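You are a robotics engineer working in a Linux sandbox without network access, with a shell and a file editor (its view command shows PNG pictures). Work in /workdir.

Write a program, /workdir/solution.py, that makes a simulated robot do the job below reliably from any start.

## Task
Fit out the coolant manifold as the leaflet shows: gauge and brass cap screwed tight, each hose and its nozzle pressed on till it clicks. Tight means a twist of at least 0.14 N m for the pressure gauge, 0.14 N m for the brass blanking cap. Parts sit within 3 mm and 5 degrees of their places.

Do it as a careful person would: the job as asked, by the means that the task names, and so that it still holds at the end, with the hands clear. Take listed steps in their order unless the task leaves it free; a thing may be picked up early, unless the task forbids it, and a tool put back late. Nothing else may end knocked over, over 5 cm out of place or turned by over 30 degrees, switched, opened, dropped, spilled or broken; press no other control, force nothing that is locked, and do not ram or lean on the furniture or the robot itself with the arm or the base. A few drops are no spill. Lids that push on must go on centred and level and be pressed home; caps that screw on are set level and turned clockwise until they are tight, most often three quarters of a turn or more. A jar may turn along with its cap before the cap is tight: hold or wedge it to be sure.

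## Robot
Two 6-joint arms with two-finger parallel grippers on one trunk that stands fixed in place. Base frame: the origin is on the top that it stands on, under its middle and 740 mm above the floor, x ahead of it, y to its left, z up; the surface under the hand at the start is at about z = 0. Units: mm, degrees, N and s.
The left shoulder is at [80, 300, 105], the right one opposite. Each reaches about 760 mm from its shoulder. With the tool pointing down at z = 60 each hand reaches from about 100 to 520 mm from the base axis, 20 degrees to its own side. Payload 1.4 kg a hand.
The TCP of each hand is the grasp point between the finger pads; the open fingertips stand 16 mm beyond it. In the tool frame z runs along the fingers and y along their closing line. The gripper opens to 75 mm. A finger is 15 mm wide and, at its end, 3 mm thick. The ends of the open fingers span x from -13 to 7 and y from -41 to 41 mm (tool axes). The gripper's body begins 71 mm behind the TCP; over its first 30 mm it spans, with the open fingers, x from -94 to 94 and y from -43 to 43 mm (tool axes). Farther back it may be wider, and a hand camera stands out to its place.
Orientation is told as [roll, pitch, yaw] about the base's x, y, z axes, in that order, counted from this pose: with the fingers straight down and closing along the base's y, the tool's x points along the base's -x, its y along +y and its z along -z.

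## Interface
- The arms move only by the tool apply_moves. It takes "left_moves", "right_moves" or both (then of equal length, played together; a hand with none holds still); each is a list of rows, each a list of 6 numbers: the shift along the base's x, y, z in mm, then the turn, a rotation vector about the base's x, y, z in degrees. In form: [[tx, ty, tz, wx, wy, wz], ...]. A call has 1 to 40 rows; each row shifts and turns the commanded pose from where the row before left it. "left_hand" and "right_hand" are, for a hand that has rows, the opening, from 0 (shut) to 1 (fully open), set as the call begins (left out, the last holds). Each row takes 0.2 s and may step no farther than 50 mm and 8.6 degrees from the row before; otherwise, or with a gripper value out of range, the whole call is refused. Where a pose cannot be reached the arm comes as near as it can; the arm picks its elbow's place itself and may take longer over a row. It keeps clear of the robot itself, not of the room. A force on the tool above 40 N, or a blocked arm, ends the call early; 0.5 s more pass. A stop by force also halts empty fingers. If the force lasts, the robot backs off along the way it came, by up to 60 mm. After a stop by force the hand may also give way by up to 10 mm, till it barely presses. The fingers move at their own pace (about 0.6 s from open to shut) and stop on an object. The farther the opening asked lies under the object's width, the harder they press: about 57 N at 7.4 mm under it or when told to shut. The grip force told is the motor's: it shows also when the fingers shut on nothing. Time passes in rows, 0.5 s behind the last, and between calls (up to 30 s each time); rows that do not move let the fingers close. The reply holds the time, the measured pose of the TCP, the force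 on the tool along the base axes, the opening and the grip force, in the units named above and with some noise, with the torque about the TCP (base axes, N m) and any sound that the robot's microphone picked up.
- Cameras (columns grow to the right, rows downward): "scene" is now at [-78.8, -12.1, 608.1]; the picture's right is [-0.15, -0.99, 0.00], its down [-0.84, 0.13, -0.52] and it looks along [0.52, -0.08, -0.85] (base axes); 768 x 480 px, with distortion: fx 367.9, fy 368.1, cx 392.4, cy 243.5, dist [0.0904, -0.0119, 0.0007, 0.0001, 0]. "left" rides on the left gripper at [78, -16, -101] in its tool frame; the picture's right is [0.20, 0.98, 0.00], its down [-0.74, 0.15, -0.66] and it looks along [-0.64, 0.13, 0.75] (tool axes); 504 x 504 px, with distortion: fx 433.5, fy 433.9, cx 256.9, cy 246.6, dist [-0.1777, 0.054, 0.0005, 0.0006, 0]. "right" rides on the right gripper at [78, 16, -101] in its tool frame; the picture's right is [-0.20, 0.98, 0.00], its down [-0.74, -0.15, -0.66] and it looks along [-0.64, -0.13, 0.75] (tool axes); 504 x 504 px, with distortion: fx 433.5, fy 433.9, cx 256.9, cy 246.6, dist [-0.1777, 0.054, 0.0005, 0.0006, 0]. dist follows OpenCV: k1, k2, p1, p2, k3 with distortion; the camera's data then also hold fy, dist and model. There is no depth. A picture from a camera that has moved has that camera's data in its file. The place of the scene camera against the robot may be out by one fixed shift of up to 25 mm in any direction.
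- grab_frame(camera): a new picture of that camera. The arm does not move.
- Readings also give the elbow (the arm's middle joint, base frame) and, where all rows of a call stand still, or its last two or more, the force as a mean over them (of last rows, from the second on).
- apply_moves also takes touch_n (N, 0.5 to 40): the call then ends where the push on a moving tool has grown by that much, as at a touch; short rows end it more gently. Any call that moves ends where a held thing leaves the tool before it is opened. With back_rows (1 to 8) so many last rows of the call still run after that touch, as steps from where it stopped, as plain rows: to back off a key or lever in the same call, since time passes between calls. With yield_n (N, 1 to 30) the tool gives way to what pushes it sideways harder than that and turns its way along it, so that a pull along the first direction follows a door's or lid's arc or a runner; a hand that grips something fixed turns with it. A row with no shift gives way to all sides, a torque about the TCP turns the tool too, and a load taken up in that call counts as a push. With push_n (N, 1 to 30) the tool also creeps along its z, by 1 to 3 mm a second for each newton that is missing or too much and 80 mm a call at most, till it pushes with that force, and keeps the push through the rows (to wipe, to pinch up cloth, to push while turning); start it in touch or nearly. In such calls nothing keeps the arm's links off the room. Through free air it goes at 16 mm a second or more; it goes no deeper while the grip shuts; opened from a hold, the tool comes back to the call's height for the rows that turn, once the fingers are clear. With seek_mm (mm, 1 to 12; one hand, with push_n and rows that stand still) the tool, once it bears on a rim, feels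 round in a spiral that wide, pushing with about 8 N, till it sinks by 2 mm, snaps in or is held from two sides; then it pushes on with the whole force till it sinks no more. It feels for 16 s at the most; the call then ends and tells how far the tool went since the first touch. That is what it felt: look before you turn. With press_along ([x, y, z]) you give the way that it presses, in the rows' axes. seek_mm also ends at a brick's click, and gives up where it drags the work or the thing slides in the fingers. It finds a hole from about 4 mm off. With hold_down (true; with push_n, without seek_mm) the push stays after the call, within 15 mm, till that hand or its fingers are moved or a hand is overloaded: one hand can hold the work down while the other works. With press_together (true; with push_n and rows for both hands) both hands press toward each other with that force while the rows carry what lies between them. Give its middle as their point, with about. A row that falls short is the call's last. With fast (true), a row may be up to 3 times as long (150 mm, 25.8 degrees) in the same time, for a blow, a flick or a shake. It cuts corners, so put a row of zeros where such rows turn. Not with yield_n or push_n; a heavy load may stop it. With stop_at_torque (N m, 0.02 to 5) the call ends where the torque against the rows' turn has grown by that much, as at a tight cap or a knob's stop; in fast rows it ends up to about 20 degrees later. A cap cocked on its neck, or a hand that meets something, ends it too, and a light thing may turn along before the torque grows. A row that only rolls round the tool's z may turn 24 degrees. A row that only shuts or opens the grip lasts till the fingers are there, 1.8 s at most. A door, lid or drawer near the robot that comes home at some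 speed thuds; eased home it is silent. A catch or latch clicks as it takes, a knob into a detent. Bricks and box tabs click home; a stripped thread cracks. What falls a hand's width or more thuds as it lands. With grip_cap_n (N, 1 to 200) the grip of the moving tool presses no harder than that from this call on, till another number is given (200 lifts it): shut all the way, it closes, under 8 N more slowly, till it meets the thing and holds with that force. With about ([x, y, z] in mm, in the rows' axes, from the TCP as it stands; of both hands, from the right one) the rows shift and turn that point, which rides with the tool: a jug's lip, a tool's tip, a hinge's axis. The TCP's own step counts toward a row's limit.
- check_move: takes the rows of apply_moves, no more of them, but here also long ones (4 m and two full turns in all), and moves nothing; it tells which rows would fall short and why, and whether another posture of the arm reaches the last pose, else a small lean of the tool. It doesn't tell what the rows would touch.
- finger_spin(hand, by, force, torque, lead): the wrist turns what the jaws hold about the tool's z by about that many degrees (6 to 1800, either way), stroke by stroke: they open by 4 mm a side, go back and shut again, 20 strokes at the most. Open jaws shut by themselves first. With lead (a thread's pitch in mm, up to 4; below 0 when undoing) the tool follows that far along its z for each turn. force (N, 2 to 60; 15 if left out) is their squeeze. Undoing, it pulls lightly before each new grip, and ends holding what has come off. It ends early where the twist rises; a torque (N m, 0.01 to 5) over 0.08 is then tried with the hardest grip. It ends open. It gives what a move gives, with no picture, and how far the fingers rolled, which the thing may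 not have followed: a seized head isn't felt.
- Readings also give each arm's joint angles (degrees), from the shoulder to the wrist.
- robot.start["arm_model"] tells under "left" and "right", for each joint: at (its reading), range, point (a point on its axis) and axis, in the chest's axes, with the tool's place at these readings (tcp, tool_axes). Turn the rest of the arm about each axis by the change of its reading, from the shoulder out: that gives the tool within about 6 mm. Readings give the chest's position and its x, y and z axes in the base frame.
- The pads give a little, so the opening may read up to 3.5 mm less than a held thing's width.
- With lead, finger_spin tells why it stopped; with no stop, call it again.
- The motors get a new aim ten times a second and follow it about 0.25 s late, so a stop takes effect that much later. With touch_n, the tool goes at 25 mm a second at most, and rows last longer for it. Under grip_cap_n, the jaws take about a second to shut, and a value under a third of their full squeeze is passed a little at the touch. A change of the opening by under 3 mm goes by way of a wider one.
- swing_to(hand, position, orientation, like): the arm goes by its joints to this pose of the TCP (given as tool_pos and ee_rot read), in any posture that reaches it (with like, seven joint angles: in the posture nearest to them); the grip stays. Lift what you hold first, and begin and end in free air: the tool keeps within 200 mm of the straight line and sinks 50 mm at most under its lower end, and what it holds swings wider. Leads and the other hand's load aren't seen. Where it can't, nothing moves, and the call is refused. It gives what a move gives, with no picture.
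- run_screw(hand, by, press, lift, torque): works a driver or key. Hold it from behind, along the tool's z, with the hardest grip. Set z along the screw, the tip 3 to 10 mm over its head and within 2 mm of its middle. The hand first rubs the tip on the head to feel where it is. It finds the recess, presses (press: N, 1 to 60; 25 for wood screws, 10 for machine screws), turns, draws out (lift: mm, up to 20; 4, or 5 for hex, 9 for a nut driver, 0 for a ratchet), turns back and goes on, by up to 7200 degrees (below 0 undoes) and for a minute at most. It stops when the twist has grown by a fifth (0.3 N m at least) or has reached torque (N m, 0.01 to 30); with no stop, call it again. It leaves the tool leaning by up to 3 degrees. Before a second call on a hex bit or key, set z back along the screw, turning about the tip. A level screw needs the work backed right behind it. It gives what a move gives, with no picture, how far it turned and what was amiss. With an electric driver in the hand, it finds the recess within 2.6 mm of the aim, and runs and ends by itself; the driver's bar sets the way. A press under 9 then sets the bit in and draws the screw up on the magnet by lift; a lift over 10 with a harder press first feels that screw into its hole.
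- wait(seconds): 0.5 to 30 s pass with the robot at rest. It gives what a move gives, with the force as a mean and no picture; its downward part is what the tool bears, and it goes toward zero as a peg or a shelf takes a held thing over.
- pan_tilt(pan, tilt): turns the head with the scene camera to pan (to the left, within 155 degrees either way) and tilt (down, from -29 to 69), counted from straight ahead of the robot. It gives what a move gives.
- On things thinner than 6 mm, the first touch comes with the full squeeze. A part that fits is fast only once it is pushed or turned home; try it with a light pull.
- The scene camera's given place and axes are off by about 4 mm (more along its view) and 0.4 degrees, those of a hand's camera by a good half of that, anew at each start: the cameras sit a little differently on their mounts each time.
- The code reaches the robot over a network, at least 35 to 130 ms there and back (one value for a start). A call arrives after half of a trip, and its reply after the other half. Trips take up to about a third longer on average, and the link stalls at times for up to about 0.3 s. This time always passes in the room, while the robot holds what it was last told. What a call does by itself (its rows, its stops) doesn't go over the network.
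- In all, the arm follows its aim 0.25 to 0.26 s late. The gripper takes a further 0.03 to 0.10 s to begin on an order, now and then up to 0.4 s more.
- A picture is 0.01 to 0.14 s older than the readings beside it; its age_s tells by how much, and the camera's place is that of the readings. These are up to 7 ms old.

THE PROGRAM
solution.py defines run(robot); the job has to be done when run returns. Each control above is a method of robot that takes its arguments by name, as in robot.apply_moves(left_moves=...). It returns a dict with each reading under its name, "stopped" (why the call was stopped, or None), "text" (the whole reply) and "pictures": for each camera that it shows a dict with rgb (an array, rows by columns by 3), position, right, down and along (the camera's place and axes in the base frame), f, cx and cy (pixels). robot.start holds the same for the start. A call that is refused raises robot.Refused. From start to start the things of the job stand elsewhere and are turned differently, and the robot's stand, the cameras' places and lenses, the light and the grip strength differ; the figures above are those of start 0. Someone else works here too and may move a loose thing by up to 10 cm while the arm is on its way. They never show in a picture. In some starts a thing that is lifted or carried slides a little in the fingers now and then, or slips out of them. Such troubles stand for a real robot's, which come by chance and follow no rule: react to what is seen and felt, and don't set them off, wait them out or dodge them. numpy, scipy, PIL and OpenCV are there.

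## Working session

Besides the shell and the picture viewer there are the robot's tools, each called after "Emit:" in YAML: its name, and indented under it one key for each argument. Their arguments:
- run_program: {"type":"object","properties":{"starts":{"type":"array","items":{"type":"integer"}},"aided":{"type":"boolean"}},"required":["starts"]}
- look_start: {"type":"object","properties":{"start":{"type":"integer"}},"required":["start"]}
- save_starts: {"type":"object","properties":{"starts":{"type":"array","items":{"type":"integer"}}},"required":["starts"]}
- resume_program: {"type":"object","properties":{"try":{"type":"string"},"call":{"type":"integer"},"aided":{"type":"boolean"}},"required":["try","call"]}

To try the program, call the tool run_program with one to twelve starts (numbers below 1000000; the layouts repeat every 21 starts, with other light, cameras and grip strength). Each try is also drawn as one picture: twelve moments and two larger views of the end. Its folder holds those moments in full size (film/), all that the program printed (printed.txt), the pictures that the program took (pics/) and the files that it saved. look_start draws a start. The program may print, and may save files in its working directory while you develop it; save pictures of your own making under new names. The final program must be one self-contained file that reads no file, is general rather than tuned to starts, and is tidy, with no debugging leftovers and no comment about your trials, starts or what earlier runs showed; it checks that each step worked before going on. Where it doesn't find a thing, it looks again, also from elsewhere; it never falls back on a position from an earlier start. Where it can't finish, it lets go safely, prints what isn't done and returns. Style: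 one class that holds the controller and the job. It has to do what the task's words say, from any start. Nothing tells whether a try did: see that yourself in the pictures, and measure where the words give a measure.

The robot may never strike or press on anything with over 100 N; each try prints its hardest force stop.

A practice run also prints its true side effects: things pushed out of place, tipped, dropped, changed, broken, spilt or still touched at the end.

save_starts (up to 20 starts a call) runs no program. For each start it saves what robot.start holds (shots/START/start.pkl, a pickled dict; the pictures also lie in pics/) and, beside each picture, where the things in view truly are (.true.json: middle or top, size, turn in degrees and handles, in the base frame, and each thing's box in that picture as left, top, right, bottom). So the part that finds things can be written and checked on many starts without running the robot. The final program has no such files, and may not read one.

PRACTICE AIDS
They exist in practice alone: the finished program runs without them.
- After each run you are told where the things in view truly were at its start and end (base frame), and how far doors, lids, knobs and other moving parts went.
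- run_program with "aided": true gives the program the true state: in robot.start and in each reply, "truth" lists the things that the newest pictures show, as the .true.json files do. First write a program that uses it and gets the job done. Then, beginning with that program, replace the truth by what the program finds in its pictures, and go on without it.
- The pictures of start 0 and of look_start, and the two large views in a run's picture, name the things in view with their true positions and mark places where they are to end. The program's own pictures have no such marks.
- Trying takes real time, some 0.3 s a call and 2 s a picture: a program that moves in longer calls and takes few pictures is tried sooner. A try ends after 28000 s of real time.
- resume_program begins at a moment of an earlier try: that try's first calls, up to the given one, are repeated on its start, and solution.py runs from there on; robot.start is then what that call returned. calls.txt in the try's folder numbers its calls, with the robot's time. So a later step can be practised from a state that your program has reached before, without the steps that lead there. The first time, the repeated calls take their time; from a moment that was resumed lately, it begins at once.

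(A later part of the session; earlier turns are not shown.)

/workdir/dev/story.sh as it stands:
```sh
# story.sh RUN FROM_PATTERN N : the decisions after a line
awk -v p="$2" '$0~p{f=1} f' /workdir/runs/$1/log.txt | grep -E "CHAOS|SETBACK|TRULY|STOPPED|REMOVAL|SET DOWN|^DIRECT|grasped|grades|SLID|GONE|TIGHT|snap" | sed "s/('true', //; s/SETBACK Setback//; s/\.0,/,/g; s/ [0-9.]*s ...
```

Emit:
run_program:
  starts: [42,45,51,53,57,43,46,55]
  aided: true

```text
start 42: the program ran to its end; ended at 3355 s after 1571 calls; force stops 0; side effects: none; picture: runs/037_start42/film.png
truly, at the start (base frame, mm): pressure gauge middle [188.0, -225.0, 17.0], turned 12.0 degrees; brass blanking cap middle [420.0, -483.0, 8.0], turned -177.0 degrees; long coolant hose middle [432.0, 16.0, 63.0], turned -67.0 degrees; medium coolant hose middle [383.0, -5.0, 49.0], turned -67.0 degrees; short coolant hose middle [399.0, -161.0, 25.0], turned 22.0 degrees; needle nozzle middle [420.0, -353.0, 20.0], turned 165.0 degrees; shower nozzle middle [306.0, -199.0, 16.0], turned 20.0 degrees; wide nozzle middle [198.0, -289.0, 14.0], turned 86.0 degrees; yellow collet middle [419.0, 182.0, 23.0], turned -90.0 degrees; blue collet middle [363.0, 182.0, 23.0], turned -90.0 degrees; blue collet middle [307.0, 182.0, 23.0], turned -90.0 degrees; knurled collet nut middle [255.0, 289.0, 11.0], turned -90.0 degrees; nozzle peg board middle [340.0, -425.0, 9.0], turned -90.0 degrees; ball stylus middle [419.0, 128.0, 47.0], turned -90.0 degrees; spot drill middle [363.0, 128.0, 43.0], turned -90.0 degrees; collet block middle [335.0, 155.0, 9.0], turned -90.0 degrees
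truly, at the end (base frame, mm): pressure gauge middle [340.0, -120.0, 51.0], turned -101.0 degrees; brass blanking cap middle [340.0, -320.0, 42.0], turned 153.0 degrees; long coolant hose middle [6.0, -257.0, 9.0], turned -154.0 degrees; medium coolant hose middle [340.0, -178.0, 75.0], turned -149.0 degrees; short coolant hose middle [340.0, -262.0, 61.0], turned 31.0 degrees; needle nozzle middle [420.0, -353.0, 20.0], turned 165.0 degrees; shower nozzle middle [292.0, 87.0, 11.0], turned -69.0 degrees; wide nozzle middle [340.0, -262.0, 92.0], turned 66.0 degrees; blue collet middle [363.0, 182.0, 23.0], turned -90.0 degrees; blue collet middle [307.0, 182.0, 23.0], turned -90.0 degrees; spot drill middle [363.0, 128.0, 43.0], turned -90.0 degrees; edge finder middle [251.0, 128.0, 45.0], turned -90.0 degrees; knurled collet nut middle [255.0, 289.0, 11.0], turned -90.0 degrees; engraving point middle [307.0, 128.0, 42.0], turned -90.0 degrees; yellow collet middle [419.0, 182.0, 23.0], turned -90.0 degrees; yellow collet middle [251.0, 182.0, 23.0], turned -90.0 degrees
Setback in fit: the move was stopped: chaos
Setback in fit: it is not to be found
Setback in fit: it is not to be found
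Setback in fit: the fingers met something
Setback in fit: the move was stopped: chaos
Setback in fit: it is not to be found
Setback in fit: it is not to be found
Setback in fit: it is not to be found
Setback in fit: the move was stopped: chaos
Setback in fit: the move was stopped: chaos
Setback in fit: no hand can get at it
Setback in fit: no hand can get at it
Setback in fit: no hand can get at it
Setback in fit: no hand can get at it
Setback in fit: no hand can get at it
Setback in fetch: no hand can get at it
Setback in fetch: no hand can get at it
Setback in fit: no hand can get at it
Setback in fit: no hand can get at it
Setback in fit: no hand can get at it
Setback in fetch: no hand can get at it
Setback in fetch: no hand can get at it
Setback in fit: no hand can get at it
Setback in fetch: no hand can get at it
Setback in fetch: no hand can get at it
Setback in fetch: no hand can get at it
Setback in fetch: no hand can get at it
Not done: long hose not fitted, needle nozzle not fitted, shower nozzle not fitted

start 45: the program ran to its end; ended at 2318 s after 1172 calls; force stops 0; side effects: none; picture: runs/037_start45/film.png
truly, at the start (base frame, mm): pressure gauge middle [239.0, -349.0, 17.0], turned -4.0 degrees; brass blanking cap middle [235.0, -186.0, 8.0], turned -88.0 degrees; long coolant hose middle [421.0, -51.0, 63.0], turned -101.0 degrees; medium coolant hose middle [368.0, -41.0, 49.0], turned -101.0 degrees; short coolant hose middle [178.0, -135.0, 25.0], turned -49.0 degrees; needle nozzle middle [272.0, -267.0, 20.0], turned 138.0 degrees; shower nozzle middle [443.0, -166.0, 16.0], turned -111.0 degrees; wide nozzle middle [455.0, -257.0, 14.0], turned 166.0 degrees; yellow collet middle [419.0, 182.0, 23.0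], turned -90.0 degrees; blue collet middle [363.0, 182.0, 23.0], turned -90.0 degrees; blue collet middle [307.0, 182.0, 23.0], turned -90.0 degrees; knurled collet nut middle [255.0, 289.0, 11.0], turned -90.0 degrees; nozzle peg board middle [340.0, -425.0, 9.0], turned -90.0 degrees; ball stylus middle [419.0, 128.0, 47.0], turned -90.0 degrees; spot drill middle [363.0, 128.0, 43.0], turned -90.0 degrees; collet block middle [335.0, 155.0, 9.0], turned -90.0 degrees
truly, at the end (base frame, mm): pressure gauge middle [477.0, -227.0, 17.0], turned 16.0 degrees; brass blanking cap middle [340.0, -320.0, 42.0], turned -118.0 degrees; long coolant hose middle [340.0, -220.0, 89.0], turned -101.0 degrees; medium coolant hose middle [340.0, -178.0, 75.0], turned -178.0 degrees; short coolant hose middle [340.0, -262.0, 61.0], turned -59.0 degrees; needle nozzle middle [340.0, -220.0, 154.0], turned -85.0 degrees; shower nozzle middle [340.0, -178.0, 122.0], turned -112.0 degrees; wide nozzle middle [340.0, -262.0, 92.0], turned -45.0 degrees; blue collet middle [363.0, 182.0, 23.0], turned -90.0 degrees; blue collet middle [307.0, 182.0, 23.0], turned -90.0 degrees; spot drill middle [363.0, 128.0, 43.0], turned -90.0 degrees; knurled collet nut middle [255.0, 289.0, 11.0], turned -90.0 degrees; yellow collet middle [419.0, 182.0, 23.0], turned -90.0 degrees; edge finder middle [251.0, 128.0, 45.0], turned -90.0 degrees; engraving point middle [307.0, 128.0, 42.0], turned -90.0 degrees; ball stylus middle [419.0, 128.0, 47.0], turned -90.0 degrees
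Setback in fit: the move was stopped: chaos
Setback in fit: it is not to be found
Setback in fit: it is not to be found
Setback in fit: it is not to be found
Setback in fetch: the move was stopped: chaos
Setback in fit: the move was stopped: chaos
Setback in fit: the move was stopped: chaos
Setback in fit: no free way
Setback in fit: the move was stopped: stopped in row 19 (right hand): the held thing left the tool; the commanded pose is now the measured one
Not done: pressure gauge not fitted

start 51: the program ran to its end; ended at 968 s after 565 calls; force stops 0; side effects: none; picture: runs/037_start51/film.png
truly, at the start (base frame, mm): pressure gauge middle [231.0, -99.0, 17.0], turned -81.0 degrees; brass blanking cap middle [166.0, -169.0, 8.0], turned 58.0 degrees; long coolant hose middle [493.0, 56.0, 63.0], turned -105.0 degrees; medium coolant hose middle [441.0, 70.0, 49.0], turned -105.0 degrees; short coolant hose middle [106.0, -85.0, 25.0], turned -33.0 degrees; needle nozzle middle [254.0, -308.0, 20.0], turned 128.0 degrees; shower nozzle middle [433.0, -176.0, 16.0], turned 88.0 degrees; wide nozzle middle [273.0, -258.0, 14.0], turned 42.0 degrees; yellow collet middle [419.0, 232.0, 23.0], turned -90.0 degrees; blue collet middle [363.0, 232.0, 23.0], turned -90.0 degrees; blue collet middle [307.0, 232.0, 23.0], turned -90.0 degrees; ball stylus middle [419.0, 178.0, 47.0], turned -90.0 degrees; spot drill middle [363.0, 178.0, 43.0], turned -90.0 degrees; collet block middle [335.0, 205.0, 9.0], turned -90.0 degrees; nozzle peg board middle [340.0, -375.0, 9.0], turned -90.0 degrees; engraving point middle [307.0, 178.0, 42.0], turned -90.0 degrees
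truly, at the end (base frame, mm): pressure gauge middle [340.0, -70.0, 51.0], turned -31.0 degrees; brass blanking cap middle [340.0, -270.0, 42.0], turned 98.0 degrees; long coolant hose middle [340.0, -170.0, 89.0], turned -101.0 degrees; medium coolant hose middle [340.0, -128.0, 75.0], turned -125.0 degrees; short coolant hose middle [340.0, -212.0, 61.0], turned 134.0 degrees; needle nozzle middle [340.0, -170.0, 154.0], turned 97.0 degrees; shower nozzle middle [340.0, -128.0, 122.0], turned 117.0 degrees; wide nozzle middle [340.0, -212.0, 92.0], turned 72.0 degrees; nozzle peg board middle [340.0, -375.0, 9.0], turned -90.0 degrees; coolant manifold leaflet middle [619.0, -214.0, 133.0], turned -89.0 degrees; spot drill middle [363.0, 178.0, 43.0], turned -90.0 degrees; edge finder middle [251.0, 178.0, 45.0], turned -90.0 degrees; engraving point middle [307.0, 178.0, 42.0], turned -90.0 degrees; blue collet middle [307.0, 232.0, 23.0], turned -90.0 degrees; blue collet middle [363.0, 232.0, 23.0], turned -90.0 degrees; ball stylus middle [419.0, 178.0, 47.0], turned -90.0 degrees
Setback in fit: the move was stopped: chaos
Setback in fit: the move was stopped: chaos
The manifold is fitted out.

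start 53: the program ran to its end; ended at 1550 s after 822 calls; force stops 0; side effects: none; picture: runs/037_start53/film.png
truly, at the start (base frame, mm): pressure gauge middle [214.0, 326.0, 17.0], turned -147.0 degrees; brass blanking cap middle [205.0, 155.0, 8.0], turned -7.0 degrees; long coolant hose middle [525.0, 251.0, 63.0], turned -149.0 degrees; medium coolant hose middle [497.0, 297.0, 49.0], turned -149.0 degrees; short coolant hose middle [407.0, 164.0, 25.0], turned -82.0 degrees; needle nozzle middle [344.0, 142.0, 20.0], turned -92.0 degrees; shower nozzle middle [345.0, 64.0, 16.0], turned 120.0 degrees; wide nozzle middle [135.0, -72.0, 14.0], turned 79.0 degrees; hose peg board middle [482.0, 320.0, 9.0], turned -149.0 degrees; engraving point middle [520.0, 439.0, 42.0], turned -135.0 degrees; edge finder middle [480.0, 479.0, 45.0], turned -135.0 degrees; ball stylus middle [599.0, 360.0, 47.0], turned -135.0 degrees; collet block middle [559.0, 438.0, 9.0], turned -135.0 degrees; yellow collet middle [518.0, 517.0, 23.0], turned -135.0 degrees; yellow collet middle [637.0, 398.0, 23.0], turned -135.0 degrees; coolant manifold leaflet middle [510.0, 10.0, 133.0], turned -136.0 degrees
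truly, at the end (base frame, mm): pressure gauge middle [368.0, 240.0, 51.0], turned 46.0 degrees; brass blanking cap middle [226.0, 99.0, 42.0], turned 110.0 degrees; long coolant hose middle [464.0, 123.0, 8.0], turned -34.0 degrees; medium coolant hose middle [327.0, 199.0, 75.0], turned -149.0 degrees; short coolant hose middle [267.0, 140.0, 61.0], turned 167.0 degrees; needle nozzle middle [255.0, 313.0, 20.0], turned -30.0 degrees; shower nozzle middle [327.0, 200.0, 122.0], turned 49.0 degrees; wide nozzle middle [267.0, 140.0, 92.0], turned 160.0 degrees; edge finder middle [480.0, 479.0, 45.0], turned -135.0 degrees
Setback in fit: the move was stopped: chaos
Setback in fit: it is not where it was
Setback in fit: the move was stopped: chaos
Setback in fit: the move was stopped: stopped in row 23 (left hand): the held thing left the tool; the commanded pose is now the measured one
Setback in fit: the move was stopped: stopped in row 11 (left hand): the held thing left the tool; the commanded pose is now the measured one
Setback in fit: the fingers met something
Setback in fit: the move was stopped: chaos
Setback in fit: no hand can get at it
Setback in fit: no hand can get at it
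Setback in fit: no hand can get at it
Setback in fit: no hand can get at it
Setback in fit: no hand can get at it
Setback in fit: the move was stopped: chaos
Setback in fit: no hand can get at it
Setback in fit: no hand can get at it
Setback in fit: no hand can get at it
Setback in fit: no hand can get at it
Not done: long hose not fitted, needle nozzle not fitted

start 57: the program ran to its end; ended at 1168 s after 761 calls; force stops 0; side effects: none; picture: runs/037_start57/film.png
truly, at the start (base frame, mm): pressure gauge middle [426.0, -250.0, 17.0], turned -97.0 degrees; brass blanking cap middle [253.0, -231.0, 8.0], turned 29.0 degrees; long coolant hose middle [529.0, -11.0, 63.0], turned -94.0 degrees; medium coolant hose middle [475.0, -7.0, 49.0], turned -94.0 degrees; short coolant hose middle [58.0, -117.0, 25.0], turned 95.0 degrees; needle nozzle middle [270.0, -186.0, 20.0], turned -134.0 degrees; shower nozzle middle [258.0, -311.0, 16.0], turned -46.0 degrees; wide nozzle middle [183.0, -239.0, 14.0], turned -67.0 degrees; yellow collet middle [419.0, 182.0, 23.0], turned -90.0 degrees; blue collet middle [363.0, 182.0, 23.0], turned -90.0 degrees; blue collet middle [307.0, 182.0, 23.0], turned -90.0 degrees; knurled collet nut middle [255.0, 289.0, 11.0], turned -90.0 degrees; nozzle peg board middle [340.0, -425.0, 9.0], turned -90.0 degrees; ball stylus middle [419.0, 128.0, 47.0], turned -90.0 degrees; spot drill middle [363.0, 128.0, 43.0], turned -90.0 degrees; collet block middle [335.0, 155.0, 9.0], turned -90.0 degrees
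truly, at the end (base frame, mm): pressure gauge middle [340.0, -120.0, 51.0], turned 113.0 degrees; brass blanking cap middle [340.0, -320.0, 42.0], turned 26.0 degrees; long coolant hose middle [340.0, -220.0, 89.0], turned -173.0 degrees; medium coolant hose middle [340.0, -178.0, 75.0], turned -134.0 degrees; short coolant hose middle [340.0, -262.0, 61.0], turned 25.0 degrees; needle nozzle middle [340.0, -220.0, 154.0], turned 18.0 degrees; shower nozzle middle [340.0, -178.0, 122.0], turned -66.0 degrees; wide nozzle middle [340.0, -262.0, 92.0], turned -126.0 degrees; coolant manifold leaflet middle [588.0, -287.0, 133.0], turned -92.0 degrees; blue collet middle [363.0, 182.0, 23.0], turned -90.0 degrees; blue collet middle [307.0, 182.0, 23.0], turned -90.0 degrees; spot drill middle [363.0, 128.0, 43.0], turned -90.0 degrees; knurled collet nut middle [255.0, 289.0, 11.0], turned -90.0 degrees; yellow collet middle [419.0, 182.0, 23.0], turned -90.0 degrees; edge finder middle [251.0, 128.0, 45.0], turned -90.0 degrees; engraving point middle [307.0, 128.0, 42.0], turned -90.0 degrees
Setback in fit: it is not where it was
Setback in fit: the move was stopped: chaos
Setback in fit: the move was stopped: chaos
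Setback in fit: the move was stopped: chaos
Setback in fit: the move was stopped: chaos
The manifold is fitted out.

start 43: the program ran to its end; ended at 1269 s after 737 calls; force stops 0; side effects: none; picture: runs/037_start43/film.png
truly, at the start (base frame, mm): pressure gauge middle [187.0, -47.0, 17.0], turned -102.0 degrees; brass blanking cap middle [419.0, -242.0, 8.0], turned -146.0 degrees; long coolant hose middle [424.0, -58.0, 63.0], turned -103.0 degrees; medium coolant hose middle [371.0, -46.0, 49.0], turned -103.0 degrees; short coolant hose middle [132.0, -12.0, 25.0], turned -122.0 degrees; needle nozzle middle [427.0, -303.0, 20.0], turned 18.0 degrees; wide nozzle middle [298.0, -221.0, 14.0], turned 149.0 degrees; yellow collet middle [419.0, 182.0, 23.0], turned -90.0 degrees; blue collet middle [363.0, 182.0, 23.0], turned -90.0 degrees; blue collet middle [307.0, 182.0, 23.0], turned -90.0 degrees; knurled collet nut middle [255.0, 289.0, 11.0], turned -90.0 degrees; nozzle peg board middle [340.0, -425.0, 9.0], turned -90.0 degrees; ball stylus middle [419.0, 128.0, 47.0], turned -90.0 degrees; knurled collet nut middle [255.0, 363.0, 11.0], turned -90.0 degrees; spot drill middle [363.0, 128.0, 43.0], turned -90.0 degrees; collet block middle [335.0, 155.0, 9.0], turned -90.0 degrees
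truly, at the end (base frame, mm): pressure gauge middle [340.0, -120.0, 51.0], turned 28.0 degrees; brass blanking cap middle [422.0, -375.0, 8.0], turned -154.0 degrees; long coolant hose middle [340.0, -220.0, 89.0], turned -103.0 degrees; medium coolant hose middle [340.0, -178.0, 75.0], turned 161.0 degrees; short coolant hose middle [340.0, -262.0, 61.0], turned -74.0 degrees; needle nozzle middle [340.0, -220.0, 154.0], turned 180.0 degrees; shower nozzle middle [340.0, -178.0, 122.0], turned 170.0 degrees; wide nozzle middle [340.0, -262.0, 92.0], turned -131.0 degrees; coolant manifold leaflet middle [592.0, -241.0, 133.0], turned -87.0 degrees; blue collet middle [363.0, 182.0, 23.0], turned -90.0 degrees; blue collet middle [307.0, 182.0, 23.0], turned -90.0 degrees; spot drill middle [363.0, 128.0, 43.0], turned -90.0 degrees; knurled collet nut middle [255.0, 289.0, 11.0], turned -90.0 degrees; nozzle peg board middle [340.0, -425.0, 9.0], turned -90.0 degrees; edge finder middle [251.0, 128.0, 45.0], turned -90.0 degrees; yellow collet middle [419.0, 182.0, 23.0], turned -90.0 degrees
Setback in fit: the move was stopped: chaos
Setback in fit: the move was stopped: chaos
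Setback in fit: the move was stopped: chaos
Setback in fit: the move was stopped: chaos
The manifold is fitted out.

start 46: the program ran to its end; ended at 1699 s after 802 calls; force stops 0; side effects: none; picture: runs/037_start46/film.png
truly, at the start (base frame, mm): pressure gauge middle [458.0, 69.0, 17.0], turned -95.0 degrees; brass blanking cap middle [412.0, -292.0, 8.0], turned -34.0 degrees; long coolant hose middle [331.0, -26.0, 63.0], turned -70.0 degrees; medium coolant hose middle [280.0, -44.0, 49.0], turned -70.0 degrees; short coolant hose middle [348.0, -165.0, 25.0], turned 158.0 degrees; needle nozzle middle [231.0, -263.0, 20.0], turned -151.0 degrees; wide nozzle middle [125.0, -270.0, 14.0], turned 105.0 degrees; yellow collet middle [369.0, 182.0, 23.0], turned -90.0 degrees; coolant manifold leaflet middle [557.0, -260.0, 133.0], turned -94.0 degrees; blue collet middle [313.0, 182.0, 23.0], turned -90.0 degrees; tool holder leaflet middle [539.0, 400.0, 133.0], turned -90.0 degrees; ball stylus middle [369.0, 128.0, 47.0], turned -90.0 degrees; spot drill middle [313.0, 128.0, 43.0], turned -90.0 degrees; blue collet middle [257.0, 182.0, 23.0], turned -90.0 degrees; nozzle peg board middle [290.0, -425.0, 9.0], turned -90.0 degrees; collet block middle [285.0, 155.0, 9.0], turned -90.0 degrees
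truly, at the end (base frame, mm): pressure gauge middle [290.0, -120.0, 51.0], turned 166.0 degrees; brass blanking cap middle [290.0, -320.0, 42.0], turned 97.0 degrees; long coolant hose middle [448.0, -118.0, 8.0], turned -23.0 degrees; medium coolant hose middle [290.0, -178.0, 75.0], turned -49.0 degrees; short coolant hose middle [290.0, -262.0, 61.0], turned 106.0 degrees; needle nozzle middle [231.0, -263.0, 20.0], turned -151.0 degrees; shower nozzle middle [290.0, -178.0, 122.0], turned 149.0 degrees; wide nozzle middle [290.0, -262.0, 92.0], turned 17.0 degrees; tool holder leaflet middle [539.0, 400.0, 133.0], turned -90.0 degrees; blue collet middle [313.0, 182.0, 23.0], turned -90.0 degrees; yellow collet middle [369.0, 182.0, 23.0], turned -90.0 degrees; ball stylus middle [369.0, 128.0, 47.0], turned -90.0 degrees; spot drill middle [313.0, 128.0, 43.0], turned -90.0 degrees; blue collet middle [257.0, 182.0, 23.0], turned -90.0 degrees; coolant manifold leaflet middle [557.0, -260.0, 133.0], turned -94.0 degrees; engraving point middle [257.0, 128.0, 42.0], turned -90.0 degrees
Setback in fit: the move was stopped: chaos
Setback in fit: no hand can get at it
Setback in fit: no hand can get at it
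Setback in fit: no hand can get at it
Setback in fit: no hand can get at it
Setback in fit: no hand can get at it
Setback in fit: the move was stopped: chaos
Setback in fit: no hand can get at it
Setback in fit: no hand can get at it
Setback in fit: no hand can get at it
Setback in fit: no hand can get at it
Not done: long hose not fitted, needle nozzle not fitted

start 55: the program ran to its end; ended at 1779 s after 978 calls; force stops 0; side effects: none; picture: runs/037_start55/film.png
truly, at the start (base frame, mm): pressure gauge middle [306.0, -220.0, 17.0], turned 111.0 degrees; brass blanking cap middle [129.0, 13.0, 8.0], turned -8.0 degrees; long coolant hose middle [382.0, 121.0, 63.0], turned -90.0 degrees; medium coolant hose middle [328.0, 121.0, 49.0], turned -90.0 degrees; short coolant hose middle [365.0, -121.0, 25.0], turned -54.0 degrees; needle nozzle middle [285.0, -233.0, 6.0], turned 134.0 degrees; shower nozzle middle [250.0, -393.0, 16.0], turned 27.0 degrees; wide nozzle middle [322.0, -286.0, 24.0], turned -40.0 degrees; ball stylus middle [319.0, 228.0, 47.0], turned -90.0 degrees; yellow collet middle [319.0, 282.0, 23.0], turned -90.0 degrees; spot drill middle [263.0, 228.0, 43.0], turned -90.0 degrees; blue collet middle [263.0, 282.0, 23.0], turned -90.0 degrees; hose peg board middle [301.0, 121.0, 9.0], turned -90.0 degrees; nozzle peg board middle [268.0, -306.0, 9.0], turned -91.0 degrees; coolant manifold leaflet middle [507.0, -156.0, 133.0], turned -92.0 degrees; collet block middle [235.0, 255.0, 9.0], turned -90.0 degrees
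truly, at the end (base frame, mm): pressure gauge middle [240.0, -20.0, 51.0], turned 147.0 degrees; brass blanking cap middle [240.0, -220.0, 42.0], turned -9.0 degrees; long coolant hose middle [240.0, -120.0, 89.0], turned -60.0 degrees; medium coolant hose middle [240.0, -78.0, 75.0], turned 117.0 degrees; short coolant hose middle [240.0, -162.0, 61.0], turned 78.0 degrees; needle nozzle middle [240.0, -120.0, 154.0], turned -157.0 degrees; shower nozzle middle [240.0, -78.0, 122.0], turned 86.0 degrees; wide nozzle middle [240.0, -162.0, 92.0], turned -10.0 degrees; ball stylus middle [319.0, 228.0, 47.0], turned -90.0 degrees; spot drill middle [263.0, 228.0, 43.0], turned -90.0 degrees; yellow collet middle [319.0, 282.0, 23.0], turned -90.0 degrees; blue collet middle [263.0, 282.0, 23.0], turned -90.0 degrees; coolant manifold leaflet middle [507.0, -156.0, 133.0], turned -92.0 degrees; engraving point middle [207.0, 228.0, 42.0], turned -90.0 degrees; tool holder leaflet middle [489.0, 500.0, 133.0], turned -90.0 degrees; blue collet middle [207.0, 282.0, 23.0], turned -90.0 degrees
Setback in fit: the move was stopped: chaos
Setback in fit: it is not to be found
Setback in fetch: the move was stopped: chaos
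Setback in fit: the move was stopped: chaos
Setback in fit: the move was stopped: chaos
The manifold is fitted out.
```

```bash
cd /workdir; sh dev/story.sh 037_start43 "CHAOS bras" 22; grep -n "TIGHT" runs/037_start43/log.txt; awk '/CHAOS bras/{f=1} f' runs/037_start43/log.txt | grep -v "^   spot" | grep -A44 "^DIRECT BRAS" | head -70 | cut -c1-170
```

```text
CHAOS brass blanking cap row 15 of 28 foot [-41.1  48.9  87.3] tilt 3
TRULY brass blanking cap [299, -165, 13.0], 90, -146.0)
DIRECT BRAS~91(-40,56|1.5) 0 cost 100.0 
REMOVAL BRAS~91(-40,56|1.5) none
DIRECT BRAS~91(-40,56|1.5) 0 cost 100.0 
REMOVAL BRAS~91(-40,56|1.5) none
DIRECT BRAS~91(-40,56|1.5) 0 cost 100.0 
REMOVAL BRAS~91(-40,56|1.5) none
REMOVAL sweep BRAS~91(-40,56|1.5) right 39 to [-71.8  23.7  12.5]
TRULY brass blanking cap [268, -198, 13.0], 90, -151.0)
DIRECT BRAS~86(-72,22|1.8) 0 cost 100.0 
REMOVAL BRAS~86(-72,22|1.8) right 15 lean -44 h 14 to [-149.8   76.5    0. ] cost 12 detour 100
   grades share 0.64 match 0.81 shown 0.88 fill 0.93 |
   grades share 0.64 match 0.85 shown 0.82 fill 0.96 |
   grasped lean -44 h 14
   SLID 9 0.24 35 [-1.5  3.8  5.6] [-1.5  3.8  5.6] foot [-150.    74.8   34. ] [191, -146, 46.0], 18, -172.0)
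SET DOWN BRAS(-150,78|1.5)
TRULY brass blanking cap [196, -143, 8.0], 0, 177.0)
DIRECT BRAS(-143,79|1.9) 13 cost 1.2 lean 0 h 11
   grades share 0.86 match 0.83 shown 1.00 fill 0.84 |
   grades share 0.86 match 0.86 shown 1.00 fill 0.87 |
   grasped lean 0 h 11
203:TIGHT turned 1082 foot [ 2.  99.1 34.2] [0.01, -0.42, 0.51]
482:TIGHT turned 1356 foot [  -2.4 -100.3   32.8] [-0.07, 0.06, 0.44]
DIRECT BRAS~91(-40,56|1.5) 0 cost 100.0  0.0s
REMOVAL BRAS~91(-40,56|1.5) none 37.2s
DIRECT BRAS~91(-40,56|1.5) 0 cost 100.0  0.0s
REMOVAL BRAS~91(-40,56|1.5) none 36.4s
DIRECT BRAS~91(-40,56|1.5) 0 cost 100.0  0.0s
REMOVAL BRAS~91(-40,56|1.5) none 36.9s
REMOVAL sweep BRAS~91(-40,56|1.5) right 39 to [-71.8  23.7  12.5] 32.9s
  215 r 1 {'right_hand': 0.0} t 386.3 p [ -13.4 -158.7   87.3] F [-0.6  0.8  0. ] M [0.03, 0.0, 0.01] o 0.0 38.3 
  217 r 15  t 390.3 p [-38.9  67.4  65.4] F [-0.2 -0.5  0.2] M [0.0, 0.06, -0.02] o 0.0 38.1 
218 view 30 right placed [-0.5 -0.4 -0.3 -0.2 -0.1  0. ]
  219 r 1  t 391.3 p [-39.5  66.2  62.9] F [-0.3 -0.9 -1.1] M [0.03, 0.02, 0.07] o 0.0 37.4 
  220 r 1  t 392.2 p [-39.7  65.3  63. ] F [ 0.5  1.8 -1.1] M [-0.01, -0.03, 0.02] o 0.0 38.0 
  221 r 6 {'touch_n': 8} t 394.5 p [-34.9  72.7  29.7] F [-0.6 -0.3  3.9] M [0.0, 0.01, 0.0] o 0.0 38.2 
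  222 r 7 {'touch_n': 8} t 397.3 p [-60.3  49.1  32.3] F [1.5 2.4 5. ] M [0.02, -0.04, 0.02] o 0.0 37.9 
  223 r 8  t 399.6 p [-75.1  27.3  57.2] F [ 0.6 -0.6  0.2] M [0.02, -0.03, 0.0] o 0.0 37.5 
==== LOCATE brass blanking cap
STATE st223.pkl call 223
  225 r 16  t 403.7 p [  8.9 -76.3 423. ] F [-0.2  0.4 -1.9] M [0.01, 0.01, -0.02] o 0.0 37.6 
226 scene 31
   found bras~29(-71,22|0.8) bras(98,410|0.6) show(50,-299|0.8) wide(-42,-2|0.8) need~103(98,-89|0.7) shor(-209,208|0.8) medi(40,173|0.7) long(90,162|0.8)
   loose show(50,-299|0.8) SHOR(-208,212|1.9) MEDI^(33,177|1.7) NEED(88,-82|1.8) LONG^(85,163|1.9) WIDE(-41,-2|1.7) BRAS~91(-72,24|1.5)
  228 r 16  t 409.0 p [-91.8   0.4  72.1] F [-0.  -0.8 -0.5] M [0.02, 0.02, 0.0] o 0.0 37.9 
229 view 32 right placed [-1.3 -0.8 -0.  -0.  -0.  -0.1]
   found bras~68(-72,23|1.5) WIDE(-41,-1|1.8)
   loose show(50,-299|0.8) SHOR(-208,212|1.9) MEDI^(33,177|1.7) NEED(88,-82|1.8) LONG^(85,163|1.9) WIDE(-41,-1|1.8) bras~68(-72,23|1.5)
  231 r 28  t 416.3 p [-62.5  81.1  91.9] F [ 0.6 -1.  -0.1] M [0.0, 0.03, 0.01] o 0.0 38.0 
232 view 33 right placed [ 0.6  0.1 -0.3  0.1 -0.   0.2]
   found bras~92(-72,22|1.8) WIDE(-42,-3|1.8) NEED(87,-84|1.8)
   loose show(50,-299|0.8) SHOR(-208,212|1.9) MEDI^(33,177|1.7) LONG^(85,163|1.9) bras~92(-72,22|1.8) NEED(87,-84|1.8) WIDE(-42,-3|1.8)
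  234 r 28  t 423.7 p [-61.3 -14.7  76.5] F [-0.6 -0.5 -0.3] M [-0.03, -0.01, -0.05] o 0.0 38.3 
235 view 34 right placed [-0.2 -0.5  0.5  0.  -0.2  0.1]
   found BRAS~86(-72,22|1.8) WIDE(-42,-1|1.8) LONG^(85,163|1.8) SHOR(-209,210|1.7)
   loose show(50,-299|0.8) MEDI^(33,177|1.7) NEED(87,-84|1.8) LONG^(85,163|1.8) BRAS~86(-72,22|1.8) WIDE(-42,-1|1.8) SHOR(-209,210|1.7)
TRULY brass blanking cap ('true', [268.0, -198.0, 13.0], 90, -151.0)
DIRECT BRAS~86(-72,22|1.8) 0 cost 100.0  0.0s
REMOVAL BRAS~86(-72,22|1.8) right 15 lean -44 h 14 to [-149.8   76.5    0. ] cost 12 detour 100 8.5s
  236 r 1 {'right_hand': 0.58} t 433.7 p [-62.2 -14.9  75.4] F [0.1 0.3 0. ] M [0.02, 0.0, 0.0] o 43.7 0.0 
  238 r 26  t 439.8 p [-88.2  55.1  44.3] F [ 0.9 -0.9  0.3] M [0.03, 0.04, 0.01] o 43.7 0.1 
239 view 35 right - 
   grades share 0.64 match 0.81 shown 0.88 fill 0.93 |
   again [ 0.4  0.2 -0.4  3.2  1.6  4.1] [-67.6  15.6  12.1]
  240 r 3 {'touch_n': 9} t 441.3 p [-82.1  42.6  35. ] F [0.5 1.5 0.4] M [0.0, 0.03, -0.01] o 43.7 0.1 
241 view 36 right - 
   grades share 0.64 match 0.85 shown 0.82 fill 0.96 |
   again [ 1.  -1.  -0.6  2.6  1.4  2.7] [-66.6  14.6  11.6]
  242 r 3 {'touch_n': 9} t 442.8 p [-76.5  30.5  23.1] F [1.1 0.5 0.2] M [-0.01, -0.03, -0.04] o 43.7 0.0 
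  243 r 1  t 443.6 p [-78.   30.6  23.3] F [-0.2 -0.6  0. ] M [0.01, -0.01, 0.03] o 43.7 0.0 
  244 r 1 {'right_hand': 0.0} t 444.7 p [-78.3  30.7  23.3] F [-0.4  0.3  0.2] M [0.03, 0.0, 0.0] o 24.6 55.0 
   grasped lean -44 h 14
  245 r 2  t 445.7 p [-79.7  30.2  35.7] up [-33.5  45.4] F [ 0.9 -0.4 -2.1] M [0.03, -0.05, 0.02] o 24.6 55.3 
  246 r 6  t 447.5 p [-84.4  44.   57.9] up [-33.5  45.3] F [-0.3 -1.4 -0.7] M [-0.02, -0.04, 0.04] o 24.6 54.7 
247 view 37 right placed [ 0.7 -0.   0.   0.1 -0.   0. ]
   hold 22 0.59 25 [ 1.8  2.6 12.2] [0.3 0.5 1.2] foot [-73.4  27.1  45.8] ('true', [262.0, -186.0, 48.0], 89, -144.0)
  249 r 22  t 454.0 p [-147.3   70.1   60.5] up [-2.2  6.6] F [-0.7  0.5 -0.5] M [-0.04, 0.01, 0.04] o 24.6 55.0 
250 view 38 right - 
   SLID 9 0.24 35 [-1.5  3.8  5.6] [-1.5  3.8  5.6] foot [-150.    74.8   34. ] ('true', [191.0, -146.0, 46.0], 18, -172.0)
  251 r 4 {'touch_n': 8} t 455.9 p [-146.1   73.    37. ] up [-2.   4.9] F [ 0.5 -0.5 -0.9] M [0.02, -0.02, 0.03] o 24.6 55.5 
  252 r 1  t 456.7 p [-147.2   72.8   34.9] up [-1.9  5.5] F [-0.1 -0.9 -0.7] M [0.0, 0.02, 0.02] o 24.6 55.3 
  253 r 10 {'push_n': 3, 'press_along': [0, 0, -1]} t 459.3 p [-147.1   74.6   26.9] up [-1.7  4.8] F [ 0.2 -1.3  3.5] M [-0.04, 0.0, 0.02] o 24.6 54.9 
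  254 r 3  t 460.6 p [-147.5   74.5   27.1] up [-1.8  5.2] F [ 0.7 -0.1  0.4] M [0.01, 0.01, -0.01] o 24.6 55.1 
  255 r 1 {'right_hand': 0.58} t 461.6 p [-147.3   74.1   26.6] up [-1.8  5.4] F [-0.6  0.5  0.6] M [0.09, 0.05, 0.01] o 43.4 0.0 
  256 r 7  t 463.6 p [-143.    57.6   51.1] F [-1.1  0.1 -0.5] M [0.03, 0.02, -0.02] o 43.4 0.0 
SET DOWN BRAS(-150,78|1.5)
==== LOCATE brass blanking cap
STATE st256.pkl call 256
  258 r 22  t 469.0 p [  8.1 -79.1 423.6] F [-0.2  1.2  0. ] M [0.01, -0.04, -0.01] o 43.4 0.1 
259 scene 39
   found bras(-145,77|0.8) bras(98,410|0.6) show(50,-299|0.8) wide(-42,-2|0.8) need~103(98,-89|0.7) shor(-209,208|0.8) medi(40,173|0.7) long(90,162|0.8)
   loose show(50,-299|0.8) MEDI^(33,177|1.7) NEED(87,-84|1.8) LONG^(85,163|1.8) WIDE(-42,-1|1.8) SHOR(-209,210|1.7) BRAS(-150,78|1.5)
  261 r 18  t 474.8 p [-158.4   24.6   88.4] F [0.4 0.6 0.7] M [0.0, 0.0, 0.04] o 43.4 0.1 
```

```bash
cd /workdir; sed -n '385,500p' runs/037_start43/log.txt | grep -v "found\|loose" | awk 'NR<44 || NR>78' | sed 's/press_along.*\]}/}/' | cut -c1-175
```

```text
  286 r 1  t 503.3 p [ -3.6 -95.5  68.4] up [-0.  -0.1] F [-0.3 -0.1 -0.1] M [0.03, -0.07, 0.01] o 24.8 55.1 
287 view 46 right placed [ 0.4 -0.1 -0.   0.1 -0.1  0.1]
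   hold 19 0.50 20 [-2.   2.2 -0.5] [-0. -0. -0.] foot [   0.5 -100.    45.5] ('true', [338.0, -317.0, 57.0], 1, 97.0)
  288 r 12 {'push_n': 5, '} t 506.6 p [ -3.6 -95.3  59.9] up [-0.2 -0.1] F [ 1.2 -0.2  6.2] M [-0.07, -0.02, 0.01] o 24.8 54.9 
  289 r 13 {'stop_at_torque': 0.14, 'push_n': 4, '} t 510.3 p [  9.4 -97.4  60.2] up [-1.7 -0.3] F [-0.1 -0.7  3.4] M [-0.05, 0.04, 0.05] o 24.8 54.7 
  290 r 4  t 511.7 p [  9.7 -97.8  60.1] up [-0.3  0.1] F [-0.8 -0.8  1.3] M [0.02, -0.01, 0.03] o 24.8 54.9 
  291 r 1 {'right_hand': 0.58} t 512.7 p [  7.5 -96.4  58.3] up [0.6 0. ] F [-0.6  0.4  1. ] M [-0.02, -0.03, -0.01] o 43.8 0.0 
  292 r 13  t 516.0 p [ -5.5 -92.9  56.2] up [-0.4  1.3] F [-1.8  0.6 -0.1] M [0.02, -0.02, -0.03] o 43.8 0.1 
  293 r 1  t 516.8 p [ -4.6 -94.5  60.3] up [-0.1  0.4] F [-0.8  0.7 -0.2] M [-0.04, 0.0, -0.01] o 43.8 0.1 
  294 r 1  t 517.6 p [ -4.2 -96.6  61.4] up [-0.  -0.1] F [-0.1  0.7  0.3] M [-0.03, 0.01, -0.03] o 43.8 0.0 
  295 r 1 {'right_hand': 0.0} t 518.9 p [  2.4 -94.2  72.7] up [-1.6 -0.7] F [1.1 1.  8.1] M [0.01, -0.02, 0.01] o 0.1 40.9 
  296 r 13 {'stop_at_torque': 0.14} t 522.1 p [  7.1 -97.8  72.5] up [-2.8 -2.7] F [ 0.9 -0.5  5.4] M [0.03, 0.02, 0.05] o 0.1 40.4 
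  297 r 5  t 523.7 p [   2.5 -102.8   65.8] up [2.1 1.8] F [-0.9 -0.1 -0.2] M [0.01, 0.03, 0.01] o 0.1 41.4 
  298 r 4  t 525.1 p [   0.  -103.5   64.8] up [0.9 0.6] F [ 1.4 -0.6 -0.2] M [0.03, 0.05, -0.04] o 0.1 40.8 
  299 r 3  t 526.4 p [  -0.6 -104.2   64.5] up [ 0.1 -0.3] F [ 0.4 -0.   0. ] M [-0.04, -0.02, -0.02] o 0.1 40.9 
  300 r 1 {'right_hand': 0.58} t 527.4 p [  -0.9 -104.1   65.2] up [-0.3 -0.1] F [ 1.1 -0.2  0.3] M [-0.01, -0.02, -0.01] o 44.2 0.0 
  301 r 13  t 530.6 p [   4.4 -100.7   66.2] up [-0.1 -0.5] F [-0.6  0.3 -0.3] M [-0.01, 0.01, -0.03] o 44.2 0.1 
  302 r 1  t 531.5 p [ -4.3 -95.3  59.6] up [ 1.  -0.3] F [ 1.1 -0.8 -0.4] M [0.01, 0.04, -0.02] o 44.2 0.0 
  303 r 1  t 532.3 p [ -3.4 -95.3  61.2] up [-0.3  0.2] F [ 1.7 -0.4  0.5] M [0.03, 0.03, 0.04] o 44.2 0.1 
  304 r 1 {'right_hand': 0.0} t 533.5 p [ -3.9 -95.5  61.1] up [-0.5  0.2] F [1.9 0.6 0.3] M [-0.02, 0.03, 0.01] o 0.1 42.8 
  305 r 13 {'stop_at_torque': 0.14} t 536.8 p [  5.1 -96.6  60.8] up [0.4 0.7] F [ 2.4 -1.   1.5] M [0.06, 0.03, 0.06] o 0.1 42.8 
  306 r 3  t 538.0 p [  6.2 -97.4  62.9] up [ 0. -0.] F [ 0.3  0.4 -1.1] M [-0.04, 0.02, 0.01] o 0.1 42.7 
  307 r 1 {'right_hand': 0.58} t 539.0 p [  6.3 -96.8  62.8] up [0.1 0.1] F [-0.4 -0.3  0.2] M [0.01, 0.0, 0.02] o 44.3 0.0 
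  308 r 13  t 542.2 p [ -2.7 -95.   63. ] up [-0.4 -0.2] F [-1.   0.9 -0.1] M [0.04, -0.01, -0.04] o 44.3 0.0 
  309 r 1  t 543.1 p [ -3.5 -95.6  61.2] up [0.1 0.1] F [ 0.1 -0.3  0.2] M [0.0, 0.05, -0.02] o 44.3 0.0 
  310 r 1 {'right_hand': 0.0} t 544.1 p [ -3.9 -95.3  61. ] up [0.2 0.2] F [-0.2  0.4  0.3] M [0.01, 0.03, 0.0] o 0.1 43.0 
  311 r 13 {'stop_at_torque': 0.14} t 547.3 p [  5.  -96.   59.4] up [ 0.3 -0.4] F [ 2.5 -1.5  0.1] M [0.01, 0.01, 0.02] o 0.1 42.4 
  312 r 1 {'right_hand': 0.58} t 548.6 p [  4.3 -95.8  59.3] up [ 0.3 -0.5] F [ 0.6 -0.1  0.2] M [0.0, 0.0, -0.02] o 43.2 0.1 
  313 r 13  t 551.8 p [ -3.7 -94.6  59.7] up [0.1 0.1] F [-0.1 -0.6 -0.5] M [0.0, 0.0, -0.04] o 43.2 0.0 
  314 r 1 {'right_hand': 0.0} t 552.8 p [ -3.2 -95.   60. ] up [ 0.4 -0. ] F [ 0.3 -0.2 -0.1] M [0.01, 0.04, -0.01] o 0.0 40.7 
  315 r 13 {'stop_at_torque': 0.14} t 556.0 p [  4.5 -97.6  59.5] up [ 0.5 -0.6] F [ 0.6 -0.5 -0.3] M [0.02, 0.02, 0.0] o 0.0 40.7 
  316 r 1 {'right_hand': 0.58} t 557.2 p [  4.2 -97.6  59.8] up [ 0.4 -0.5] F [ 0.1 -0.2  0.1] M [-0.02, 0.02, 0.02] o 43.5 0.0 
  317 r 13  t 560.5 p [ -1.6 -95.6  59.9] up [ 0.4 -0.1] F [ 0.7  0.2 -0.1] M [0.03, -0.02, -0.03] o 43.5 0.0 
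  318 r 1  t 561.3 p [ -3.6 -96.   59.6] up [0.5 0. ] F [ 1.6 -0.5 -0.5] M [-0.04, -0.04, -0.05] o 43.5 0.1 
  319 r 1 {'right_hand': 0.0} t 562.4 p [ -4.5 -94.9  59.4] up [ 0.4 -0. ] F [ 0.2  0.1 -0.4] M [0.02, -0.03, 0.03] o 0.1 42.2 
  320 r 13 {'stop_at_torque': 0.14} t 565.6 p [  5.5 -96.5  60. ] up [ 0.3 -0.3] F [ 1.9 -1.7  0.7] M [0.0, 0.01, 0.02] o 0.1 42.3 
  321 r 1 {'right_hand': 0.58} t 566.8 p [  5.4 -96.5  59.6] up [ 0.4 -0.2] F [ 0.3 -0.2  0.5] M [-0.01, -0.02, -0.01] o 43.7 0.0 
  322 r 13  t 570.1 p [ -3.6 -93.7  60.3] up [-0.1  0.2] F [-1.4  0.1 -1.3] M [0.0, -0.04, -0.03] o 43.7 0.1 
  323 r 1  t 570.9 p [ -3.7 -95.   60.2] up [-0.1  0.1] F [-0.6  0.4  0.2] M [-0.02, 0.01, 0.01] o 43.7 0.1 
  324 r 1 {'right_hand': 0.0} t 572.1 p [ -3.8 -95.4  59.3] up [-0.1  0. ] F [-0.2  0.5  0.9] M [0.0, -0.01, -0.02] o 0.0 42.8 
  325 r 13 {'stop_at_torque': 0.14} t 575.3 p [  4.6 -96.6  58.7] up [ 0.  -0.4] F [ 1.9 -0.1  0.6] M [-0.01, 0.03, 0.02] o 0.0 42.2 
  326 r 1 {'right_hand': 0.58} t 576.6 p [  4.6 -96.4  58.5] up [ 0.2 -0.3] F [-0.5 -0.8  0.5] M [-0.04, -0.01, 0.06] o 43.8 0.0 
  327 r 13  t 579.8 p [ -3.5 -94.8  59. ] up [-0.1 -0.1] F [-0.8 -0.3 -0.2] M [0.03, 0.01, -0.03] o 43.8 0.0 
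  363 r 1 {'right_hand': 0.0} t 644.5 p [ -3.9 -96.   59.7] up [-0.5  0.3] F [ 0.2 -0.6  0.6] M [0.01, 0.04, 0.0] o 0.0 42.3 
  364 r 13 {'stop_at_torque': 0.14} t 647.8 p [  3.9 -94.7  57.5] up [-0.1 -0.5] F [ 0.7 -0.   1.2] M [-0.04, 0.05, -0.01] o 0.0 42.5 
  365 r 1 {'right_hand': 0.58} t 648.8 p [ -0.8 -90.4  58.2] up [ 0.4 -1.1] F [-1.4  0.7  0.8] M [0.01, 0.01, 0.01] o 43.2 0.1 
  366 r 13  t 652.0 p [  -5.3 -104.1   57.1] up [-0.1 -0.3] F [-0.7 -0.2  0. ] M [0.01, 0.0, 0.0] o 43.2 0.0 
  367 r 1  t 652.9 p [ -3.7 -95.3  56.8] up [-0.1  0.1] F [ 0.   0.1 -0.4] M [0.0, -0.01, -0.02] o 43.2 0.2 
  368 r 1 {'right_hand': 0.0} t 654.1 p [ -3.3 -95.5  59.5] up [-0.5  0.2] F [-0.4 -0.4  1. ] M [0.02, 0.01, 0.04] o 0.0 42.7 
  369 r 13 {'stop_at_torque': 0.14} t 657.3 p [  4.2 -96.5  57.5] up [ 0.1 -0.3] F [ 0.3 -0.2  0.8] M [-0.02, 0.02, 0.03] o 0.0 42.5 
  370 r 1 {'right_hand': 0.58} t 658.5 p [-10.3 -88.   58.6] up [ 3.4 -2.8] F [-1.9 -0.1  3.2] M [-0.03, 0.04, -0.01] o 43.7 0.0 
  371 r 13  t 661.8 p [   2.5 -118.1   58.5] up [-0.1 -0.2] F [-1.3 -0.1 -1. ] M [0.01, -0.01, -0.05] o 44.1 0.2 
  372 r 2  t 662.8 p [ -4.6 -96.1  55.9] up [ 0.3 -0.1] F [ 0.8 -0.6 -0.5] M [-0.01, 0.02, -0.01] o 44.1 0.0 
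  373 r 1  t 663.6 p [ -4.6 -94.9  55.8] up [ 0.4 -0. ] F [ 0.1  0.5 -1.6] M [0.02, 0.03, 0.02] o 44.1 0.0 
  374 r 1 {'right_hand': 0.0} t 664.9 p [ -4.9 -94.9  55.8] up [0.4 0.1] F [0.5 0.2 1.1] M [0.01, 0.04, -0.05] o 12.5 54.9 
  375 r 13 {'stop_at_torque': 0.14} t 665.8 p [ -4.9 -94.9  55.7] up [0.6 0.2] F [-1.9  0.4 -0.3] M [0.18, -0.22, -0.48] o 12.0 54.3 ['stopped in row 2 (right hand): the torqu
  376 r 1  t 666.6 p [ -5.5 -95.6  55.7] up [0.6 0.2] F [-1.   1.2 -0.3] M [-0.09, 0.03, 0.04] o 12.0 55.2 
  377 r 2  t 667.7 p [ -5.3 -95.6  55.7] up [0.6 0.2] F [-0.4  0.9  0.5] M [-0.01, -0.03, 0.03] o 12.0 55.3 
  378 r 1  t 668.5 p [ -5.2 -95.7  55.8] up [0.6 0.2] F [1.2 1.  0.7] M [-0.13, 0.1, 0.36] o 12.0 54.6 
  379 r 2  t 669.5 p [ -5.2 -95.7  55.8] up [0.6 0.2] F [ 1.  -0.5  0.3] M [0.01, 0.02, 0.3] o 12.0 54.8 
  380 r 1  t 670.3 p [ -5.  -95.2  55.9] up [0.6 0.1] F [1.6 1.3 0.5] M [-0.16, 0.13, 0.44] o 12.1 54.8 
  381 r 2  t 671.4 p [ -5.  -95.2  55.8] up [0.6 0.1] F [1.5 0.4 0.9] M [-0.07, 0.06, 0.44] o 12.1 55.0 
TIGHT turned 1356 foot [  -2.4 -100.3   32.8] [-0.07, 0.06, 0.44]
  382 r 1 {'right_hand': 0.58} t 672.4 p [ -3.7 -93.9  55.8] up [0.7 0.2] F [ 0.3  1.3 -0.3] M [0.03, -0.02, 0.01] o 44.5 0.2 
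  383 r 7  t 674.4 p [ -3.5 -94.8  85.3] F [-0.7  0.1  0. ] M [0.01, -0.01, 0.02] o 44.5 0.0 
==== LOCATE medium hose
STATE st383.pkl call 383
  385 r 15  t 678.4 p [  9.6 -81.1 425.4] F [ 0.5 -0.4  0.6] M [0.01, 0.04, -0.03] o 44.5 0.1 
386 scene 47
  388 r 14  t 683.1 p [-32.2 137.5 155.1] F [-0.  -0.4  0.1] M [-0.01, 0.0, -0.03] o 44.5 0.1 
389 view 48 right - 
TRULY medium hose ('true', [371.0, -46.0, 49.0], 0, -103.0)
DIRECT MEDI^(32,176|1.9) 32 cost 2.7 lean 54 h 41 2.0s
==== LOCATE short hose
STATE st389.pkl call 389
  391 r 13  t 689.5 p [  8.7 -77.5 416. ] F [ 0.5 -1.2 -0.7] M [-0.03, -0.02, 0.02] o 44.5 0.1 
392 scene 49
```

```bash
cd /workdir; sed -n '352,385p' runs/037_start43/log.txt | grep -v "loose\|spot" | sed 's/press_along.*\]}/}/' | cut -c1-175; cd dev; python3 vw.py 037_start43 41 42 43 44 45 46
```

```text
TRULY brass blanking cap ('true', [196.0, -143.0, 8.0], 0, 177.0)
DIRECT BRAS(-143,79|1.9) 13 cost 1.2 lean 0 h 11 0.7s
  263 r 1 {'right_hand': 0.58} t 477.2 p [-158.3   24.4   88.3] F [ 0.3 -0.7  0.6] M [-0.02, 0.0, 0.02] o 43.4 0.1 
  265 r 9  t 479.9 p [-144.2   77.4   52.4] F [-0.5 -0.7  0.3] M [0.0, 0.01, 0.03] o 43.4 0.0 
266 view 41 right - 
   grades share 0.86 match 0.83 shown 1.00 fill 0.84 |
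   again [-0.  -1.6  0.   0.3  0.2 -0. ] [-142.9   77.1    0.2]
  267 r 3 {'touch_n': 9} t 481.4 p [-144.1   77.    36.4] F [-1.2  1.2  0.5] M [-0.01, 0.01, 0.04] o 43.4 0.1 
268 view 42 right - 
   grades share 0.86 match 0.86 shown 1.00 fill 0.87 |
   again [ 0.2 -0.  -0.   0.3  0.2 -0. ] [-142.7   77.1    0.1]
  269 r 3 {'touch_n': 9} t 482.9 p [-141.8   76.7   20.4] F [-0.5  0.5  1. ] M [-0.05, 0.0, -0.02] o 43.4 0.0 
  270 r 1  t 483.7 p [-143.4   75.    19. ] F [0.8 1.1 0.5] M [0.03, -0.03, -0.01] o 43.4 0.1 
  271 r 1  t 484.6 p [-143.6   75.7   19.5] F [0.3 0.3 0.3] M [-0.02, -0.03, -0.04] o 43.4 0.0 
  272 r 1 {'right_hand': 0.0} t 486.0 p [-143.8   75.8   19.5] F [ 0.2 -0.6  0.6] M [0.01, 0.01, 0.0] o 24.8 54.5 
   grasped lean 0 h 11
  273 r 2  t 487.0 p [-144.    75.6   32.9] up [ 0.5 -0.8] F [-0.1 -0.5 -2. ] M [0.0, -0.02, 0.01] o 24.8 55.3 
  274 r 6  t 488.8 p [-143.5   76.    59.2] up [ 0.4 -0.9] F [-0.8  0.1 -1.4] M [-0.02, 0.01, -0.03] o 24.8 54.8 
275 view 43 right - 
   hold 28 0.88 31 [-0.2 -1.4  4.6] [-1.  -0.9 -0. ] foot [-141.4   77.3   39.9] ('true', [197.0, -143.0, 48.0], 0, 177.0)
   stroke (np.float64(280.0), np.float64(190.0))
  277 r 26  t 496.3 p [ -2.9 -98.   89.4] up [0.1 0.1] F [-1.4  0.3 -0.7] M [-0.02, -0.03, -0.01] o 24.8 54.7 
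278 view 44 right placed [ 0.4 -0.1 -0.1  0.1 -0.   0.1]
   hold 14 0.44 18 [0.1 0.6 8.1] [0. 0. 0.] foot [  -0.9 -100.2   70. ] ('true', [339.0, -320.0, 78.0], 1, 98.0)
  279 r 4  t 498.0 p [ -0.2 -98.4  65.8] up [-0.2  0.2] F [-0.2 -0.6 -0.1] M [0.0, -0.03, 0.0] o 24.8 54.6 
  280 r 1  t 498.9 p [ -3.  -97.9  61.9] up [0.3 0.1] F [0.1 0.5 0. ] M [-0.02, 0.02, -0.01] o 24.8 55.0 
  281 r 1  t 499.7 p [ -2.6 -97.5  62.8] up [0.3 0.1] F [ 0.3  0.1 -0.5] M [0.0, 0.01, 0.05] o 24.8 54.9 
  282 r 1  t 500.5 p [ -2.  -98.2  63.5] up [0.2 0.1] F [-0.5  0.7 -0.6] M [-0.06, -0.04, 0.01] o 24.8 54.8 
283 view 45 right placed [ 0.4  0.  -0.2  0.  -0.1  0.1]
   SLID 12 0.38 20 [-3.4  3.7 -1.2] [-3.4  3.7 -1.2] foot [   2.3 -103.    40.5] ('true', [340.0, -320.0, 52.0], 1, 97.0)
  284 r 1  t 501.7 p [ -3.4 -95.2  66.9] up [-0.4 -0.2] F [-1.8  0.5 -0.5] M [-0.06, -0.01, -0.05] o 24.8 54.9 
  285 r 1  t 502.5 p [ -2.5 -95.4  69.7] up [-0.2 -0.1] F [ 1.   0.2 -0.8] M [-0.03, 0.01, 0.0] o 24.8 55.5 
  286 r 1  t 503.3 p [ -3.6 -95.5  68.4] up [-0.  -0.1] F [-0.3 -0.1 -0.1] M [0.03, -0.07, 0.01] o 24.8 55.1 
```

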